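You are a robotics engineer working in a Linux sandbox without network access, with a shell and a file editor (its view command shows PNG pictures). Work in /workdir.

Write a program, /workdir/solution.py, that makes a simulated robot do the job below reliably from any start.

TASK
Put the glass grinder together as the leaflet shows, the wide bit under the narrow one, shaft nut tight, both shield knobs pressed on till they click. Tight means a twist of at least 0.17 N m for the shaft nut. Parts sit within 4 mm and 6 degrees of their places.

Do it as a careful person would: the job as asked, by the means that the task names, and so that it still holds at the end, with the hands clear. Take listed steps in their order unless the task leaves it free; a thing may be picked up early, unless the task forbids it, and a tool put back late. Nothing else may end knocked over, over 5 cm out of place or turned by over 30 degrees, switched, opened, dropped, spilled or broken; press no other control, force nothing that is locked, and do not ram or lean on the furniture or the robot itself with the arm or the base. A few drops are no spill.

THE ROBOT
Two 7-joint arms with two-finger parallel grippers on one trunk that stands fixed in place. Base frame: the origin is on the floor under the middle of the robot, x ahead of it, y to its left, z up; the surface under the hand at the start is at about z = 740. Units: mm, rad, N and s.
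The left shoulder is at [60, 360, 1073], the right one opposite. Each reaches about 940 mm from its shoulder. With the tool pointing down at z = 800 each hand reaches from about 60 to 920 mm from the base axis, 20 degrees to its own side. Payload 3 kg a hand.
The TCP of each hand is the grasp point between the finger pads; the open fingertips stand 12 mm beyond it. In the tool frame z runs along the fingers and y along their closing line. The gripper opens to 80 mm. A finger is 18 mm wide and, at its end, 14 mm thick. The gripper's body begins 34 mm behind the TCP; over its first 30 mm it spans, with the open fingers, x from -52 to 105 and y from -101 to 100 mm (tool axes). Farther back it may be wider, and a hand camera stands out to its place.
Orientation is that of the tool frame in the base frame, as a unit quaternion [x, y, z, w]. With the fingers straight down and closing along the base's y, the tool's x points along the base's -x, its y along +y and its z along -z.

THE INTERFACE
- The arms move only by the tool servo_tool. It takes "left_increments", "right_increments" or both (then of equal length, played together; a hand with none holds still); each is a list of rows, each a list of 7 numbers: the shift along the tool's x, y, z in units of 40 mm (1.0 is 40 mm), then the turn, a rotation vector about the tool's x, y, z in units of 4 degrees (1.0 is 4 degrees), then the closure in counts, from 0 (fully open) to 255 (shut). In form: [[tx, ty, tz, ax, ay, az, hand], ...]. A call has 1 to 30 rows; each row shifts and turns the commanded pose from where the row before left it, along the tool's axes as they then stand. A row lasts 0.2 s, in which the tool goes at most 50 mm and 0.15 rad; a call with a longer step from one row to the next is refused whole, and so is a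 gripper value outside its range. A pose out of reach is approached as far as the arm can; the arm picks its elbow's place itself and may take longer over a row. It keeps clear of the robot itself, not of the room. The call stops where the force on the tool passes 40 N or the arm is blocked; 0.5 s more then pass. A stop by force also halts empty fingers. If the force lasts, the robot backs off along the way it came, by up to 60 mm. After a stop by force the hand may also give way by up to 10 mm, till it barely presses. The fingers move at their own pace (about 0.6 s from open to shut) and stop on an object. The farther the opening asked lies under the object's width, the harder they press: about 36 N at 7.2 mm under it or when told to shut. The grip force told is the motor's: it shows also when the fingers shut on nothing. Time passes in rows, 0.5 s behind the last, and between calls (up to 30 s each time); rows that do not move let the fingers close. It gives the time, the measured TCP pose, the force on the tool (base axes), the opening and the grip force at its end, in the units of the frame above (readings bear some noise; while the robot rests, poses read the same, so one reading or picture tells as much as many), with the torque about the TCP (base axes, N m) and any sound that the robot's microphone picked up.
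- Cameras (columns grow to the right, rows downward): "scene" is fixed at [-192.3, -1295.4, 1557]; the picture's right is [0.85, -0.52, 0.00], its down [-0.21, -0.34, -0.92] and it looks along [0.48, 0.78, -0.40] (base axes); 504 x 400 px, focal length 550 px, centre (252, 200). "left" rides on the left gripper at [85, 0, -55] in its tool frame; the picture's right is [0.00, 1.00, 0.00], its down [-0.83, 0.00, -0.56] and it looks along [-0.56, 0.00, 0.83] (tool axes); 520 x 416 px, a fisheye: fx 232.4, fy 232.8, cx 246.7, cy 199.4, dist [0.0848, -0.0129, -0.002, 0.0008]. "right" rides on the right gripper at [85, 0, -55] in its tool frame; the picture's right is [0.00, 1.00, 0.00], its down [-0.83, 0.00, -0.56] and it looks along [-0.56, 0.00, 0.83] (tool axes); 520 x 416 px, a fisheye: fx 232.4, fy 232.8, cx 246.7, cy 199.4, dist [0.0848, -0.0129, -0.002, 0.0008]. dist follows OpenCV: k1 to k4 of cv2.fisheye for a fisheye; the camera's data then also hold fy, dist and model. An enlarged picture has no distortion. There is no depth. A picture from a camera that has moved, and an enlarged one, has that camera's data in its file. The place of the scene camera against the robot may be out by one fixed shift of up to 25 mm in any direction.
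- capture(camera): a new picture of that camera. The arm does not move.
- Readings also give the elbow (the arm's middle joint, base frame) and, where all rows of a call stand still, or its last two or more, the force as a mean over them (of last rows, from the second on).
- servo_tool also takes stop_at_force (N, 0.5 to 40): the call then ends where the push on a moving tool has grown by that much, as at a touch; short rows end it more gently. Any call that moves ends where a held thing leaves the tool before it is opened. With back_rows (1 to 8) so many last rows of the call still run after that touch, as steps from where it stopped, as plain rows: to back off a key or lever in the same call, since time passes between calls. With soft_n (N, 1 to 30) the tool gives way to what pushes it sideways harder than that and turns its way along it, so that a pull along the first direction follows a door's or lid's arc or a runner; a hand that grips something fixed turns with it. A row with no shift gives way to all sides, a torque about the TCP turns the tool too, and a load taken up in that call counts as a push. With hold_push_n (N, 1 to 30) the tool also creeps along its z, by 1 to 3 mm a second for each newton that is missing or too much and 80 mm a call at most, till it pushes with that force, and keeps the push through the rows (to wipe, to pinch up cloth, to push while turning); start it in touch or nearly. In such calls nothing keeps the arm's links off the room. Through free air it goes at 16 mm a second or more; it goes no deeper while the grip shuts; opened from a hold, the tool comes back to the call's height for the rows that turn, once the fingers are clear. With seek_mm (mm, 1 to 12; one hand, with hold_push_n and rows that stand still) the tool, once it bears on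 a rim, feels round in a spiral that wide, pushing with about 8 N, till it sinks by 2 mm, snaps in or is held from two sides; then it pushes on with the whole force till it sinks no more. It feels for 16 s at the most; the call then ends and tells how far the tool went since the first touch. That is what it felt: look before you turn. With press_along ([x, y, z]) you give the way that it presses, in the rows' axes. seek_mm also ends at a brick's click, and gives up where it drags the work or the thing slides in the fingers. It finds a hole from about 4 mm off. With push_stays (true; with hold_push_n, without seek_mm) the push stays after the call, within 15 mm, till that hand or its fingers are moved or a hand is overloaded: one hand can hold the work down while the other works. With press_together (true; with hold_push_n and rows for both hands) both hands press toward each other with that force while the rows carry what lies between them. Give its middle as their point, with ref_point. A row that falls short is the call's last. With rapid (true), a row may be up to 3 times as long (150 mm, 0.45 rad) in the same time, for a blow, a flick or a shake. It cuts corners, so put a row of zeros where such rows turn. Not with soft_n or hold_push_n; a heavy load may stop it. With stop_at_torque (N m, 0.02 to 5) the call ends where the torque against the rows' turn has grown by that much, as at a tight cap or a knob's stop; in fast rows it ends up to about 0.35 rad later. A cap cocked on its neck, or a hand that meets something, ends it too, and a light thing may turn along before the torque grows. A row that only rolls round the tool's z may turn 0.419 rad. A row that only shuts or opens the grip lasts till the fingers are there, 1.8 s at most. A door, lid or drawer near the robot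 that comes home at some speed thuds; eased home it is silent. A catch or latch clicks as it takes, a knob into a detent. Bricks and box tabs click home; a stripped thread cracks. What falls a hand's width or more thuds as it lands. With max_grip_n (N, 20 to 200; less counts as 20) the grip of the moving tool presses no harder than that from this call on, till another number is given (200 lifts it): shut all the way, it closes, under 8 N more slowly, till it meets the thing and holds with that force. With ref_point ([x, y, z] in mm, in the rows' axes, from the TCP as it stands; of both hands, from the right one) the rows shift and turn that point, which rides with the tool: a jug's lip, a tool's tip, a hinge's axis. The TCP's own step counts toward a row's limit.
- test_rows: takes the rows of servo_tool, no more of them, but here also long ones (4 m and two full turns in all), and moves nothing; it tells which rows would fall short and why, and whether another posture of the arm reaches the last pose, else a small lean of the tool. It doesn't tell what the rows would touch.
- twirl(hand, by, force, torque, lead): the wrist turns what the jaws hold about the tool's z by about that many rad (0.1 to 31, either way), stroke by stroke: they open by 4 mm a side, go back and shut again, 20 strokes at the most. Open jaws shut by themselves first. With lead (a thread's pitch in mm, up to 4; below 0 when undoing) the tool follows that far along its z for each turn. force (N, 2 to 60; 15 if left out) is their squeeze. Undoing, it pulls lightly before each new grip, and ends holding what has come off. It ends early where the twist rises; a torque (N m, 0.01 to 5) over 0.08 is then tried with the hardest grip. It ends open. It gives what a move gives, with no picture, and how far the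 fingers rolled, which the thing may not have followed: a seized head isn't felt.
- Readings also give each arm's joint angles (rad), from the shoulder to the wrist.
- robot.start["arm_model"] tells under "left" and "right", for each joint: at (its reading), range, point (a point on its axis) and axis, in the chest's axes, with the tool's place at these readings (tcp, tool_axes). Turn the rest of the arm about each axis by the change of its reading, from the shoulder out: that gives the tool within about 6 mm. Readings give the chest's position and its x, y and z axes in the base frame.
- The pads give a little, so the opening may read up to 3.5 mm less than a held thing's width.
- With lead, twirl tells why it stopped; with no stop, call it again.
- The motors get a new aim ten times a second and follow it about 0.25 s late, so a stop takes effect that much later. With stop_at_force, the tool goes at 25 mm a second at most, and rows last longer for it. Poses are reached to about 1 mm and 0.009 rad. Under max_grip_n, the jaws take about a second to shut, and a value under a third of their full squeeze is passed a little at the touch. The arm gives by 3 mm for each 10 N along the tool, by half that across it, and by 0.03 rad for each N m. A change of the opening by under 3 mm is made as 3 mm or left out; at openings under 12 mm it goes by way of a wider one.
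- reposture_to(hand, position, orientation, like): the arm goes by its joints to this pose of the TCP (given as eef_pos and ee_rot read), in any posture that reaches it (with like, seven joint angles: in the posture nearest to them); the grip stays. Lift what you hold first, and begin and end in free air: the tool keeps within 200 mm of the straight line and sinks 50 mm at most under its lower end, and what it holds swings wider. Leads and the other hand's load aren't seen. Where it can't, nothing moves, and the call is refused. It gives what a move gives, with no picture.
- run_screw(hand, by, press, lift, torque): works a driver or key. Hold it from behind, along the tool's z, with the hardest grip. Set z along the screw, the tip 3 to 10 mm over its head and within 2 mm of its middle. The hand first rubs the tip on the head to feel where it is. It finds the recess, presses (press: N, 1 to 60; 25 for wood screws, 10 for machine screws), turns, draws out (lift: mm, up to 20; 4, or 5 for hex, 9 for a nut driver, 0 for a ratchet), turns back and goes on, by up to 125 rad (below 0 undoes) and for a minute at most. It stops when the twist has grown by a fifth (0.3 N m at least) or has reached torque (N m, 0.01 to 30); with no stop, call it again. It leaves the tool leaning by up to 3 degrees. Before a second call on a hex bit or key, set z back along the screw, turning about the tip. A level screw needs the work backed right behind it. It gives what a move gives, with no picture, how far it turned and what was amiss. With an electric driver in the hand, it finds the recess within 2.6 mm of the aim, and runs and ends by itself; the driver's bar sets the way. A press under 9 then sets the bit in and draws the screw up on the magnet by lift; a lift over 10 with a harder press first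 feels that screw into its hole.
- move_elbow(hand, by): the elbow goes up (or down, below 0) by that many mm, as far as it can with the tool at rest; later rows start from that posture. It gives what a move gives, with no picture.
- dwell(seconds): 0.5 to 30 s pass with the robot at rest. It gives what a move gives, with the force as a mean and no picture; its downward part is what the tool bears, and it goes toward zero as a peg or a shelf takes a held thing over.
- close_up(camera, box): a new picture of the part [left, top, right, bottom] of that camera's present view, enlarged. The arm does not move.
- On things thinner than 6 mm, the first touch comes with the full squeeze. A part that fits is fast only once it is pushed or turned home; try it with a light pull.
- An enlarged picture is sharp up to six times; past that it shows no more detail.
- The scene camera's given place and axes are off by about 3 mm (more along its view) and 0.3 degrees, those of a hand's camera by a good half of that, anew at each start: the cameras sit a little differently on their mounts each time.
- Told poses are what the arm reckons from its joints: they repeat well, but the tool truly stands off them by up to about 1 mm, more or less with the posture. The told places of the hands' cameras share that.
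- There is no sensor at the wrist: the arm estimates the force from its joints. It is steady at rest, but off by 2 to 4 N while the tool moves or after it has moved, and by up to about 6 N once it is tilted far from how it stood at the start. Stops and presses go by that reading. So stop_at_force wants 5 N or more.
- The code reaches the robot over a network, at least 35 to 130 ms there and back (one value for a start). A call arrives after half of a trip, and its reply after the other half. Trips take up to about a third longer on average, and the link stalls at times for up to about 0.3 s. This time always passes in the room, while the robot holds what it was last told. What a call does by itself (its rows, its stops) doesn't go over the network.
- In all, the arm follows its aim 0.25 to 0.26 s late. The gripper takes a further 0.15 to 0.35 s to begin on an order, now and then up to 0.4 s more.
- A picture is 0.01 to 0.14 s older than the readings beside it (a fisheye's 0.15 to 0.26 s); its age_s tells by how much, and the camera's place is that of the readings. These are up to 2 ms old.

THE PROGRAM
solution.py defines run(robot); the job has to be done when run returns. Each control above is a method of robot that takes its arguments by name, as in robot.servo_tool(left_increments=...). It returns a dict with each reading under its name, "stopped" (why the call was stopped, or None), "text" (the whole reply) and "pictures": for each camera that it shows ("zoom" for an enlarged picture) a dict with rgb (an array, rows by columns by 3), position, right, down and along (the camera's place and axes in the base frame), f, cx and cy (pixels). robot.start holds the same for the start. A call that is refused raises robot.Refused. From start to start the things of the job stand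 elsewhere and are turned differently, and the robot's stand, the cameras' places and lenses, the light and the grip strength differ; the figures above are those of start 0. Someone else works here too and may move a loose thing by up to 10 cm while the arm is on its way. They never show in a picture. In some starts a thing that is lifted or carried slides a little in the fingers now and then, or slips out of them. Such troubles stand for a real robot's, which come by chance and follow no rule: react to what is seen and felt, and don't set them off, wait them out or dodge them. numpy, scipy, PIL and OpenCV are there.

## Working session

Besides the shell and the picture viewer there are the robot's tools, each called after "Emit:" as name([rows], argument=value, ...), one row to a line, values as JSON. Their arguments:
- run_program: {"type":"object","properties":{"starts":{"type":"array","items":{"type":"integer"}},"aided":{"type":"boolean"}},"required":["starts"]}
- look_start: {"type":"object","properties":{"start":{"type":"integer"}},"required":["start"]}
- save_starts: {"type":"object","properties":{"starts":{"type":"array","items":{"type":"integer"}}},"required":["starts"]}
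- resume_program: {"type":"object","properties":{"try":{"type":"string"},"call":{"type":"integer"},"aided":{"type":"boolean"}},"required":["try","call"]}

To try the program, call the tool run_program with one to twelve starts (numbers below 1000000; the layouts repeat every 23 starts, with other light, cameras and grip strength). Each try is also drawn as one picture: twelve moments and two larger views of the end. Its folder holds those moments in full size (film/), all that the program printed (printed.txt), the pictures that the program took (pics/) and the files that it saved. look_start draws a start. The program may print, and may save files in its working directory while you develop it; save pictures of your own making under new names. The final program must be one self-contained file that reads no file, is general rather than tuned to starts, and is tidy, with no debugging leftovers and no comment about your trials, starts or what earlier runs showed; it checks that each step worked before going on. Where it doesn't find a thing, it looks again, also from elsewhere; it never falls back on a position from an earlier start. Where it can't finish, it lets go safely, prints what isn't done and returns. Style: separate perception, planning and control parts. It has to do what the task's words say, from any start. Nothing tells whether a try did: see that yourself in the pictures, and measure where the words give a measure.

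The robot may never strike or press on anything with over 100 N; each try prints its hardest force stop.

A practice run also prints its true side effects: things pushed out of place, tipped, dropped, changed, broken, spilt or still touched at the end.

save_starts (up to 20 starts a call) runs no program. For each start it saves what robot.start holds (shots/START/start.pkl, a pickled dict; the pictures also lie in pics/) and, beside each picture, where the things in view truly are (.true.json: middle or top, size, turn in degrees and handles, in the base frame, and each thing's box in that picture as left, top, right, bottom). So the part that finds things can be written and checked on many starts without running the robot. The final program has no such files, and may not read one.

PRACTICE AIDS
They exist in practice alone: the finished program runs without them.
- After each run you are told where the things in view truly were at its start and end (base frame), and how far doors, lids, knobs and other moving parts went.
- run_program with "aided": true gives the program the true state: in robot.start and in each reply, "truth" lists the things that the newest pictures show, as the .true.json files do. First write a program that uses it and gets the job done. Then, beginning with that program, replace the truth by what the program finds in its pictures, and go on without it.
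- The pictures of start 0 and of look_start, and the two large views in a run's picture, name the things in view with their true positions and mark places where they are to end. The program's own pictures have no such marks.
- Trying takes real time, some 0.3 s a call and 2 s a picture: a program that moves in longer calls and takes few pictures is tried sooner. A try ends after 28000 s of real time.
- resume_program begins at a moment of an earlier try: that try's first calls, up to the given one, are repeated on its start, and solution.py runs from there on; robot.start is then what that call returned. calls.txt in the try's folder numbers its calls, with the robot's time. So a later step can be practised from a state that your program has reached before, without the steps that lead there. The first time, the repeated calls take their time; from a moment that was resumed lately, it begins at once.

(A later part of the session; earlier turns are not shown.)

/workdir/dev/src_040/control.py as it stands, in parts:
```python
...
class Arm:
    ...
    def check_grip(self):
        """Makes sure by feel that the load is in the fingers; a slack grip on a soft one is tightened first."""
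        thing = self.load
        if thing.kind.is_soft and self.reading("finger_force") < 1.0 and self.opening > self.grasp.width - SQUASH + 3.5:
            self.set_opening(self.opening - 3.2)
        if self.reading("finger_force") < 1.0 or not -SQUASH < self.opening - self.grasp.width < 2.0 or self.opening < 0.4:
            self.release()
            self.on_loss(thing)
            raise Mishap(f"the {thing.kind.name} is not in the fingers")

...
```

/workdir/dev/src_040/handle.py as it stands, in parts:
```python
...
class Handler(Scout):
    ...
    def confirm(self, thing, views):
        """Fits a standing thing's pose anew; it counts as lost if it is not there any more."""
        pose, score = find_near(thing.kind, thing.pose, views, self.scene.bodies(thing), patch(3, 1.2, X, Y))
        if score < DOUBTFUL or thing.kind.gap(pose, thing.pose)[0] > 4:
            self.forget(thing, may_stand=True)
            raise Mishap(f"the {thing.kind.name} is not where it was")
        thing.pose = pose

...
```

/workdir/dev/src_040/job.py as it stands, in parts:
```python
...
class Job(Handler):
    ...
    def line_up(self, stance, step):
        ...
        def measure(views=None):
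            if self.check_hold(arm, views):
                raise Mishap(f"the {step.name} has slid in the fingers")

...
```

```bash
cd /workdir/runs; for r in 03[6-9]_start* 040_start*; do [ -f $r/log.txt ] && echo "$r: last $(grep '=====' $r/log.txt | tail -1 | sed 's/.*===== //; s/ state.*//') | $(grep -E 'MISHAP.*(not in the fingers|slipped|slid|not where)' $r/log.txt | sed 's/^\[[0-9]* c[0-9]* t\([0-9]*\)\] MISHAP the/\1/; s/is not in the fingers/DROP/; s/has slid in the fingers/slid/; s/is not where it was/moved/' | head -8 | tr '\n' ';')"; done; grep -h "left the tool" 03[6-9]_start*/log.txt 040_start*/log.txt | cut -c1-120; cat ../dev/d2.py
```

```text
036_start11: last  | 
036_start12: last  | 
036_start13: last  | 
036_start14: last  | 
036_start15: last  | 
036_start16: last  | 
036_start17: last  | 
036_start18: last  | 
036_start19: last  | 
036_start2: last  | 
036_start20: last  | 
036_start9: last  | 
037_start0: last  | 
037_start1: last  | 
037_start10: last  | 
037_start21: last  | 
037_start22: last  | 
037_start3: last  | 
037_start4: last  | 
037_start5: last  | 
037_start6: last  | 
037_start7: last  | 
037_start8: last  | 
038_start0: last shaft seal | 501 shaft seal DROP;
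038_start10: last eye shield | 
038_start12: last wide guard | 607 wick sponge DROP;763 wick sponge DROP;1261 work grid DROP;1314 work grid DROP;1360 work grid DROP;
038_start17: last shaft seal | 450 shaft seal moved;516 shaft seal DROP;
038_start21: last eye shield | 664 wick sponge has slipped;1530 eye shield DROP;1535 eye shield moved;
038_start4: last eye shield | 1641 eye shield DROP;
039_start0: last narrow guard | 1649 narrow guard moved;1696 narrow guard moved;1714 narrow guard moved;1732 narrow guard moved;1749 narrow guard moved;1767 narrow guard moved;1785 narrow guard moved;1803 narrow guard moved;
039_start1: last water tray | 644 housing moved;693 housing moved;743 housing moved;799 housing moved;856 housing moved;907 housing moved;950 housing moved;1000 housing moved;
039_start10: last water tray | 361 housing moved;404 housing moved;446 housing moved;489 housing moved;530 housing moved;567 housing moved;607 housing moved;643 housing moved;
039_start17: last narrow guard | 386 housing moved;426 housing moved;470 housing moved;513 housing moved;1324 work grid moved;2722 narrow guard slid;2743 narrow guard slid;
039_start4: last shield knob | 414 water tray DROP;1249 fence slid;1525 narrow guard slid;2251 housing moved;
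039_start5: last eye shield | 886 wick sponge has slipped;896 wick sponge slid;1443 work grid DROP;1750 fence slid;2111 shield post slid;
039_start6: last water tray | 420 housing moved;473 housing moved;528 housing moved;582 housing moved;629 water tray slid;634 housing moved;686 housing moved;740 housing moved;
039_start9: last shield knob | 1094 work grid moved;2473 housing moved;
040_start0: last shield knob | 
040_start16: last shield knob | 1845 housing moved;
040_start17: last shield post | 
040_start18: last fence | 581 shaft seal DROP;
040_start2: last shield knob | 828 filler block slid;838 filler block slid;1665 narrow guard slid;
040_start4: last shield post | 806 narrow bit DROP;1321 work grid DROP;1859 shield post DROP;
040_start6: last shield knob | 1299 fence moved;1343 fence DROP;1917 eye shield moved;
040_start9: last shield knob | 
[86 c369 t602]    servo_tool left {} [508.5, -91.5, 778.4] F [0.0, 0.9, 1.5] w 16.6 20.0 stopped in row 1 (left hand): t
[90 c401 t654]    servo_tool left {} [492.7, -80.5, 760.0] F [-0.1, 0.7, 0.8] w 20.4 4.6 stopped in row 1 (left hand): t
[104 c463 t758]    servo_tool left {} [683.2, 344.0, 834.9] F [1.9, 2.4, 2.4] w 16.6 19.5 stopped in row 1 (left hand): 
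[108 c491 t805]    servo_tool left {} [682.9, 344.3, 836.8] F [2.4, 1.8, 3.3] w 16.6 19.7 stopped in row 1 (left hand): 
[146 c702 t1258]    servo_tool left {} [700.2, 576.9, 886.3] F [1.5, 0.5, -0.3] w 0.0 25.1 heard: thud|stopped in row 5 
[152 c737 t1312]    servo_tool left {} [670.0, 592.5, 871.0] F [1.1, 1.0, 1.1] w 0.0 26.8 stopped in row 5 (left hand): 
[156 c763 t1358]    servo_tool left {} [645.5, 601.9, 808.2] F [1.9, 0.5, 0.9] w 0.0 26.8 stopped in row 4 (left hand): 
[95 c427 t663]    servo_tool left {} [378.1, -9.0, 871.6] F [2.2, -0.7, 0.6] w 20.8 3.0 stops so far: 1, the hardest at 
[183 c954 t1527]    servo_tool left {'stop_at_force': 30} [648.4, 661.3, 905.0] F [0.5, -2.1, -1.1] w 0.0 29.0 heard: th
[175 c956 t1639]    servo_tool left {} [558.5, 656.2, 804.4] F [0.7, 1.9, 0.5] w 0.0 33.8 stopped in row 4 (left hand): 
[108 c518 t844]    servo_tool left {} [383.5, 3.2, 773.3] F [-1.4, 1.2, 0.9] w 18.4 27.2 stopped in row 1 (left hand): t
[65 c248 t411]    servo_tool left {} [466.4, 400.4, 913.4] F [0.0, 1.2, 0.8] w 0.0 33.9 heard: thud|stopped in row 7 (le
[111 c527 t884]    servo_tool right {} [679.4, -362.1, 820.1] F [-0.1, -0.1, 0.5] w 20.5 3.1 stopped in row 4 (right han
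[154 c795 t1440]    servo_tool left {} [686.2, 426.0, 880.0] F [-0.4, 0.0, -0.9] w 0.0 27.1 stopped in row 5 (left hand)
[60 c222 t379]    servo_tool right {} [781.6, -267.4, 755.0] F [1.3, 0.0, 0.4] w 19.2 21.9 stopped in row 1 (right hand)
[81 c334 t579]    servo_tool right {'hold_push_n': 28, 'press_along': [0.7263625172380344, -0.10315919793513595, 0.67952
[112 c502 t804]    servo_tool left {} [680.0, 32.6, 923.1] F [-0.6, 1.5, 0.3] w 0.0 34.6 heard: thud|stopped in row 12 (
[150 c717 t1319]    servo_tool left {'stop_at_force': 15.0} [794.2, 494.5, 784.9] F [-0.2, 1.0, 0.7] w 0.0 33.5 stopped 
[206 c1059 t1856]    servo_tool right {} [688.9, -77.6, 1028.7] F [-1.4, -2.5, 0.3] w 0.0 34.1 stopped in row 10 (right 
[148 c732 t1341]    servo_tool right {} [507.4, -108.1, 908.0] F [0.2, -1.6, 0.4] w 0.0 32.0 heard: thud|stopped in row 
from data import *
from scout import *
import parts
KN={k.name:k for k in vars(parts).values() if isinstance(k,Kind)}
_c={}
def cam(run,h):
    if (run,h) not in _c:
        st=pickle.load(open('/workdir/shots/0/start.pkl','rb'));_c[run,h]=Camera(st['pictures'][h])
    return _c[run,h]
def load(run,n,shared=True):
    d=pickle.load(open(f'/workdir/runs/{run}/v{n:03d}.pkl','rb'));p=dict(d['pic']);p['rgb']=cv2.imdecode(p['rgb'],1)
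    c=cam(run,d['hand']);c.mount=d['mount'].copy();c.gain=d['gain']
    v=View(p,d['pos'],d['opening'],c);v.n=n;v.d=d;v.side=d['hand']
    v.things=[Thing(KN[k],T) for k,T in d['things']];v.truth=d['truth']
    v.held=[(KN[k],T) for h,k,T in d['hold'] if h==d['hand']]
    return v
def scene_of(v):
    sc=Scene();sc.things=list(v.things);return sc
def show(run,ns,cols=3,size=520,marks=True):
    ims=[]
    for n in ns:
        v=load(run,n)
        held=[k for k,T in v.held]
        b=[t.body for t in v.things]+[(k.shape,v.tool@T) for k,T in v.held]
        im=overlay(v,[],1)
        if marks:
            im=cv2.resize((255*(v.rgb[:,:,::-1]/255.)**.75).astype(np.uint8),None,fx=1,fy=1)
            for i,(shape,pose) in enumerate(b):
                if carry(inverse(v.pose),carry(pose,shape.centre))[2]<20: continue
                P,o,w,c,sh=v.outline(shape,pose,[v.hand]+b[:i]+b[i+1:],500)
                for (a,bb) in (v.project(P)+0.5): cv2.circle(im,(int(a),int(bb)),0,(0,255,0),-1)
            im=np.ascontiguousarray(im[::-1,::-1])
        cv2.putText(im,str(n),(4,18),0,0.6,(255,255,255),2);ims.append(im)
    montage(ims,cols,size)
if __name__=='__main__':
    show(sys.argv[1],[int(a) for a in sys.argv[4:]],int(sys.argv[2]),abs(int(sys.argv[3])),int(sys.argv[3])>0)
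```

```bash
cd /workdir/dev; python3 d2.py 040_start4 3 -430 206 207 208; cp /tmp/m.png /tmp/m1.png; python3 d2.py 040_start18 3 430 41 42 43; python3 -c "
import cv2,numpy as np
cv2.imwrite('/tmp/m.png',np.vstack([cv2.imread('/tmp/m1.png'),cv2.imread('/tmp/m.png')]))"
```

```text
(no output)
```

View /tmp/m.png

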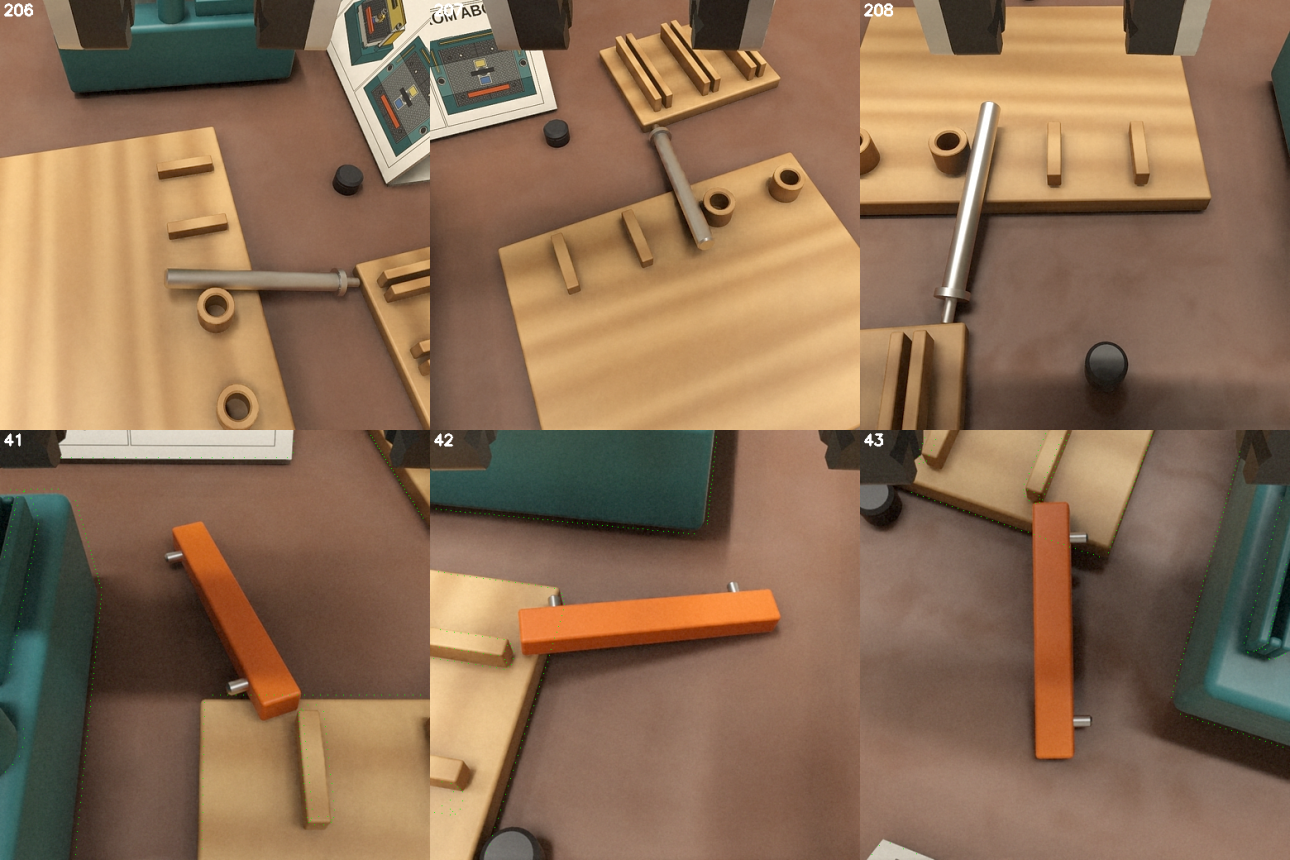

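```bash
cd /workdir; cat src/geom.py; cat dev/data.py | head -40
```

```text
import contextlib
import functools
import itertools
import math
import re
from dataclasses import dataclass, field, replace

import cv2
import numpy as np
from scipy.spatial import ConvexHull
from scipy.spatial.transform import Rotation

# ======================================================================
# GEOMETRY: poses are 4 x 4 matrices in mm; angles are in degrees
# ======================================================================

cv2.setNumThreads(1)
X, Y, Z = np.eye(3)
SAME = np.eye(4)
SIDES = (-1, 1)


def shift(x=0.0, y=0.0, z=0.0):
    pose = SAME.copy()
    pose[:3, 3] = x, y, z
    return pose


def turn(axis, degrees):
    pose = SAME.copy()
    pose[:3, :3] = cv2.Rodrigues(np.asarray(axis, float) * math.radians(degrees))[0]
    return pose


def frame(rotation, origin):
    pose = SAME.copy()
    pose[:3, :3], pose[:3, 3] = rotation, origin
    return pose


def inverse(pose):
    return np.linalg.inv(pose)


def moved(pose, offset):
    return frame(pose[:3, :3], pose[:3, 3] + offset)


def carry(pose, points):
    return np.asarray(points, float) @ pose[:3, :3].T + pose[:3, 3]


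def dot(a, b):
    return np.einsum("...i,...i", a, b)


def cross(a, b):
    return a[..., [1, 2, 0]] * b[..., [2, 0, 1]] - a[..., [2, 0, 1]] * b[..., [1, 2, 0]]


def unit(vectors):
    vectors = np.asarray(vectors, float)
    return vectors / (np.sqrt(dot(vectors, vectors))[..., None] + 1e-12)


def length(vector):
    return math.hypot(*vector)


def rotvec(rotation):
    return Rotation.from_matrix(rotation).as_rotvec()


def nudged(pose, step, about):
    """The pose shifted by step[:3] and turned by the rotation vector step[3:] about a point."""
    rotation = cv2.Rodrigues(np.asarray(step[3:], float))[0]
    return frame(rotation @ pose[:3, :3], about + rotation @ (pose[:3, 3] - about) + step[:3])


def angle_of(cosine):
    return math.degrees(math.acos(min(max(cosine, -1.0), 1.0)))


def angle_between(a, b):
    return angle_of(np.dot(a, b) / (length(a) * length(b) + 1e-12))


def gap(a, b):
    """Distance and angle between two poses."""
    return length(a[:3, 3] - b[:3, 3]), angle_of(((a[:3, :3] * b[:3, :3]).sum() - 1) / 2)


def between(a, b, share):
    rotation = a[:3, :3] @ cv2.Rodrigues(rotvec(a[:3, :3].T @ b[:3, :3]) * share)[0]
    return frame(rotation, a[:3, 3] + share * (b[:3, 3] - a[:3, 3]))


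def heading(vector):
    return math.degrees(math.atan2(vector[1], vector[0]))


def flat_pose(x, y, z, yaw):
    return shift(x, y, z) @ turn(Z, yaw)


def levelled(pose, z):
    return flat_pose(*pose[:2, 3], z, heading(pose[:3, 0]))


def ring(count):
    """Level unit vectors, evenly spread."""
    angles = (np.arange(count) + 0.5) * 2 * math.pi / count
    return np.stack([np.cos(angles), np.sin(angles), 0 * angles], 1)


class Shape:
    """A rigid body of boxes and turned pieces: its edges for the cameras, its bulk for the planner."""

    def __init__(self, spacing, is_clear=False):
        self.spacing, self.is_clear = spacing, is_clear
        self.boxes = np.zeros((0, 2, 3))
        self.rods = np.zeros((0, 5))
        self.skin = np.zeros((0, 3))
        # Edge samples: point, tangent, the two face normals, radius, side of a round flank, weight.
        self.edges = np.zeros((0, 15))

    def _add_edges(self, points, tangent, first, second, radius=0.0, side=0.0, weight=1.0):
        rows = np.zeros((len(points), 15))
        rows[:, 0:3], rows[:, 3:6], rows[:, 6:9], rows[:, 9:12] = points, tangent, first, second
        rows[:, 12:] = radius, side, weight
        if weight > 0:
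            self.edges = np.vstack([self.edges, rows])

    def line(self, a, b, first, second, radius=0.0, side=0.0, weight=1.0):
        """A straight edge between two faces with the given normals."""
        way = np.subtract(b, a)
        count = max(2, round(length(way) / self.spacing))
        points = a + np.outer((np.arange(count) + 0.5) / count, way)
        self._add_edges(points, unit(way), first, second, radius, side, weight)
        return self

    def circle(self, radius, z, first=(0, 1), second=(-1, 0), at=(0, 0), weight=1.0):
        """A round edge between two faces, whose normals are given as (outward, upward)."""
        out = ring(max(12, round(2 * math.pi * radius / self.spacing)))
        self._add_edges(out * radius + (*at, z), np.cross(Z, out), out * first[0] + Z * first[1],
                        out * second[0] + Z * second[1], weight=weight)
        return self

    def box(self, xs, ys, zs, rounding=0.0, weight=1.0, foot=0.5):
        """A box between the given bounds; foot weighs the edges on which it stands."""
        bounds = np.sort(np.array([xs, ys, zs], float), axis=1).T
        self.boxes = np.vstack([self.boxes, [bounds]])
        for axis, si, sj in itertools.product(range(3), (0, 1), (0, 1)):
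            i, j = (axis + 1) % 3, (axis + 2) % 3
            first, second = np.eye(3)[i] * (2 * si - 1), np.eye(3)[j] * (2 * sj - 1)
            a, b = ends = bounds.copy()
            ends[:, i], ends[:, j] = bounds[si, i], bounds[sj, j]
            self.skin = np.vstack([self.skin, np.linspace(a, b, math.ceil(length(b - a) / (2 * self.spacing)) + 1)])
            inward, along = -rounding * (first + second), rounding * np.eye(3)[axis]
            share = foot if first[2] + second[2] < 0 else 1.0
            self.line(a + inward + along, b + inward - along, first, second, rounding, 0, weight * share)
        return self

    def turned(self, profile, at=(0, 0), weight=1.0, foot=0.5):
        """A body of revolution; the profile of (radius, z) runs outward, upward and then inward."""
        profile = np.array(profile, float)
        steps = np.diff(profile, axis=0)
        normals = unit(np.stack([steps[:, 1], -steps[:, 0]], 1))
        for k in range(1, len(profile) - 1):
            share = foot if profile[k, 1] == profile[:, 1].min() else 1.0
            if np.cross((*steps[k - 1], 0), (*steps[k], 0))[2] < 0:
                share *= 0.5
            self.circle(*profile[k], normals[k - 1], normals[k], at, weight * share)
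        for (r0, z0), (r1, z1) in zip(profile[:-1], profile[1:]):
            if z1 <= z0:
                continue
            self.rods = np.vstack([self.rods, [*at, min(r0, r1), z0, z1]])
            for side in (-1, 1) if r0 == r1 else ():
                self.line((*at, z0), (*at, z1), 0, 0, r0, side, weight)
            for radius, z in np.linspace((r0, z0), (r1, z1), math.ceil((z1 - z0) / (6 * self.spacing)) + 1):
                self.skin = np.vstack([self.skin, ring(16) * radius + (*at, z)])
        return self

    def joined(self, other, offset):
        """Adds another body, shifted."""
        self.boxes = np.vstack([self.boxes, other.boxes + offset])
        self.rods = np.vstack([self.rods, other.rods + (*offset[:2], 0, offset[2], offset[2])])
        self.skin = np.vstack([self.skin, other.skin + offset])
        self.edges = np.vstack([self.edges, other.edges + (*offset, *[0] * 12)])
        return self

    def bounds(self):
        return np.array([self.skin.min(0), self.skin.max(0)])

    def centre(self):
        return self.bounds.mean(0)

    def radius(self):
        return length(self.bounds[1] - self.bounds[0]) / 2

    def corners(self):
        """The corners of its convex hull."""
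        return self.skin[ConvexHull(self.skin).vertices]

    def cases(self):
        """The bounds of its boxes and of its rods."""
        radii = self.rods[:, 2:3]
        low, high = (np.hstack([self.rods[:, :2] + side * radii, self.rods[:, end, None]]) for side, end in ((-1, 3), (1, 4)))
        return np.vstack([self.boxes, np.stack([low, high], 1)])

    def pieces(self):
        """The eight corners of each of these cases."""
        picks = np.array(list(itertools.product((0, 1), repeat=3)))
        return self.cases[:, picks, np.arange(3)]

    def extent(self, pose):
        """The middle and the half sizes of an upright box around the body in a pose."""
        return np.array([carry(pose, self.centre), abs(pose[:3, :3]) @ (self.bounds[1] - self.centre)])

    def distance(self, points, margin=np.inf):
        """How far each point (own frame) is from the body, up to a margin; negative inside."""
        near = ((self.cases[:, 0] < points.max(0) + margin) & (self.cases[:, 1] > points.min(0) - margin)).all(1)
        boxes, rods = self.boxes[near[:len(self.boxes)]], self.rods[near[len(self.boxes):]]
        x, y, z = points.T[:, None]
        gaps, least = [], np.full(len(points), margin)
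        if len(boxes):
            low, high = boxes.transpose(1, 2, 0)[..., None]
            gaps.append([np.maximum(low[k] - values, values - high[k]) for k, values in enumerate((x, y, z))])
        if len(rods):
            u, v, radius, low, high = rods.T[..., None]
            gaps.append([np.sqrt((x - u) ** 2 + (y - v) ** 2) - radius, np.maximum(low - z, z - high)])
        for beyond in gaps:
            outside = np.sqrt(sum(np.maximum(each, 0) ** 2 for each in beyond))
            least = np.minimum(least, (outside + np.minimum(functools.reduce(np.maximum, beyond), 0)).min(0))
        return least

    def near(self, points, margin):
        """Those of the points (own frame) that lie within a margin of its bounds."""
        inside = abs(points - self.centre) < self.bounds[1] - self.centre + margin
        return points[inside[:, 0] & inside[:, 1] & inside[:, 2]]

    def crossings(self, starts, ways, near):
        """How far along each ray (own frame) it enters, and leaves, each of the chosen cases."""
        boxes, rods = self.boxes[near[:len(self.boxes)]], self.rods[near[len(self.boxes):]]
        start, way = starts.T[:, None], (ways.T + 1e-9)[:, None]
        if len(boxes):
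            a, b = ((boxes[:, end].T[..., None] + inset - start) / way for end, inset in ((0, 0.45), (1, -0.45)))
            yield np.minimum(a, b).max(0), np.maximum(a, b).min(0)
        if len(rods):
            u, v, radius, low, high = rods.T[..., None]
            x, y, slope = start[0] - u, start[1] - v, way[0] ** 2 + way[1] ** 2
            middle = -(x * way[0] + y * way[1]) / slope
            half = np.sqrt(np.maximum(middle ** 2 - (x * x + y * y - (radius - 0.3) ** 2) / slope, 0))
            a, b = (low - start[2]) / way[2], (high - start[2]) / way[2]
            yield np.maximum(middle - half, np.minimum(a, b)), np.minimum(middle + half, np.maximum(a, b))

    def hides(self, points, eye, lead=2.0):
        """For each point (own frame): does this body stand between it and the eye, the eye's own case left aside?"""
        hidden = np.zeros(len(points), bool)
        if not len(points):
            return hidden
        near = ((self.cases[:, 0] < np.maximum(points.max(0), eye))
                & (self.cases[:, 1] > np.minimum(points.min(0), eye))).all(1)
        rays = eye - points
        far = np.sqrt(dot(rays, rays))
        for enter, leave in self.crossings(points, rays / far[:, None], near):
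            hidden |= (np.maximum(enter, lead) < np.minimum(leave, far - 28)).any(0)
        return hidden

    def tops(self, pose, points):
        """How far above each point the top of the body in a pose is; minus infinity beside it."""
        crossings = self.crossings(carry(inverse(pose), points), pose[2:3, :3], np.ones(len(self.cases), bool))
        return np.max([np.where(enter < leave, leave, -np.inf).max(0) for enter, leave in crossings], axis=0)

    def squashed(self, axis, ratio):
        """Its edges alone, drawn together along an axis."""
        shape = Shape(self.spacing)
        shape.skin, shape.edges = self.skin, self.edges.copy()
        shape.edges[:, :3] -= (1 - ratio) * np.outer((self.edges[:, :3] - self.centre) @ axis, axis)
        shape.edges[:, 12] *= ratio
        return shape

    def outline(self, edges, eye):
        """Those of some edge samples that are in sight of the eye: points, outward ways, weights, which are contours."""
        look = unit(eye - edges[:, :3])
        first, second = dot(edges[:, 6:9], look), dot(edges[:, 9:12], look)
        facing = (edges[:, 13] != 0) | (np.maximum(first, second) > 0.05)
        edges, look, contour = edges[facing], look[facing], np.minimum(first, second)[facing] < 0.05
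        point, tangent, ridge = edges[:, :3], edges[:, 3:6], unit(edges[:, 6:9] + edges[:, 9:12])
        radius, side, weight = edges[:, 12:].T
        sideways = cross(tangent, look)
        slant = np.sqrt(dot(sideways, sideways)) + 1e-9
        sideways /= slant[:, None]
        outward = sideways * np.where(side != 0, side, np.where(dot(sideways, ridge) < 0, -1, 1))[:, None]
        sine = np.minimum(radius / (slant * length(eye - self.centre)), 1)[:, None]
        grazing = outward * np.sqrt(1 - sine ** 2) + cross(sideways, tangent) * sine
        point = point + radius[:, None] * np.where(contour[:, None], grazing, ridge)
        weight = weight * np.where(contour, 1.0, 0.6 / (1 + 2 * radius) ** 2) * np.minimum(3 * slant, 1)
        keep = np.flatnonzero(weight > 0.04)
        keep = keep[~self.hides(point[keep], eye)]
        return point[keep], outward[keep], weight[keep], contour[keep]


def clearance(shape, pose, other, other_pose, cap):
    """The gap between two bodies, up to cap; negative where they overlap."""
    relative = inverse(pose) @ other_pose
    least = cap
    for body, points in ((shape, carry(relative, other.skin)), (other, carry(inverse(relative), shape.skin))):
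        points = body.near(points, max(least, 0.0))
        if len(points):
            least = min(least, body.distance(points, max(least, 0.0)).min())
    return least
import sys,pickle,glob,json,os; sys.path.insert(0,'/workdir/src')
import numpy as np
np.set_printoptions(precision=2,suppress=True,linewidth=170)
def truth(s):
    out={}
    for c in ['scene','left','right']:
        for t in json.load(open(f'/workdir/shots/{s%23}/pics/000_{c}.true.json'))['things']: out[(t['name'],tuple(t['centre']))]=t
    return list(out.values())
from survey import *
def cams(run):
    c=pickle.load(open(f'/workdir/runs/{run}/cams.pkl','rb')) if os.path.exists(f'/workdir/runs/{run}/cams.pkl') else pickle.load(open('/workdir/shots/0/start.pkl','rb'))['pictures']
    return {h:Camera(dict(c[h],rgb=np.zeros((416,520,3)))) for h in ('left','right')}
def views(run,pat,C):
    out=[]
    for f in sorted(glob.glob(f'/workdir/runs/{run}/{pat}.pkl')):
        p,rd,h=pickle.load(open(f,'rb'))[:3];v=View(p,rd[h+'_eef_pos'],rd[h+'_grip_width'],C[h]);v.name=os.path.basename(f)[:-4];v.side=h;out.append(v)
    return out
def overlay(v,things,scale=1,blockers=(),gamma=.75):
    im=cv2.resize((255*(v.rgb[:,:,::-1]/255.)**gamma).astype(np.uint8),None,fx=scale,fy=scale,interpolation=cv2.INTER_CUBIC)
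    for shape,pose in things:
        P,o,w,c,sh=v.outline(shape,pose,[v.hand,*blockers],700)
        for (a,b),ww in zip((v.project(P)+0.5)*scale,w): cv2.circle(im,(int(a),int(b)),1 if scale>1.2 else 0,(0,255,0) if ww>.3 else (255,128,0),-1)
    return np.ascontiguousarray(im[::-1,::-1])
def montage(ims,cols,size=None,out='/tmp/m.png'):
    if size: ims=[cv2.resize(i,(size,size),interpolation=cv2.INTER_AREA) for i in ims]
    ims=list(ims)
    while len(ims)%cols: ims.append(ims[0]*0)
    cv2.imwrite(out,np.vstack([np.hstack(ims[i:i+cols]) for i in range(0,len(ims),cols)]))
KINDS={'grinder housing':HOUSING,'shaft seal':SEAL,'wide grinding bit':WIDE_BIT,'narrow grinding bit':NARROW_BIT,'wick sponge':SPONGE,'filler block':FILLER,'straight fence':FENCE,'wide splash guard':WIDE_GUARD,'narrow splash guard':NARROW_GUARD,'work grid':GRID,'eye shield':SHIELD,'water tray':TRAY,'shield post':POST}
```

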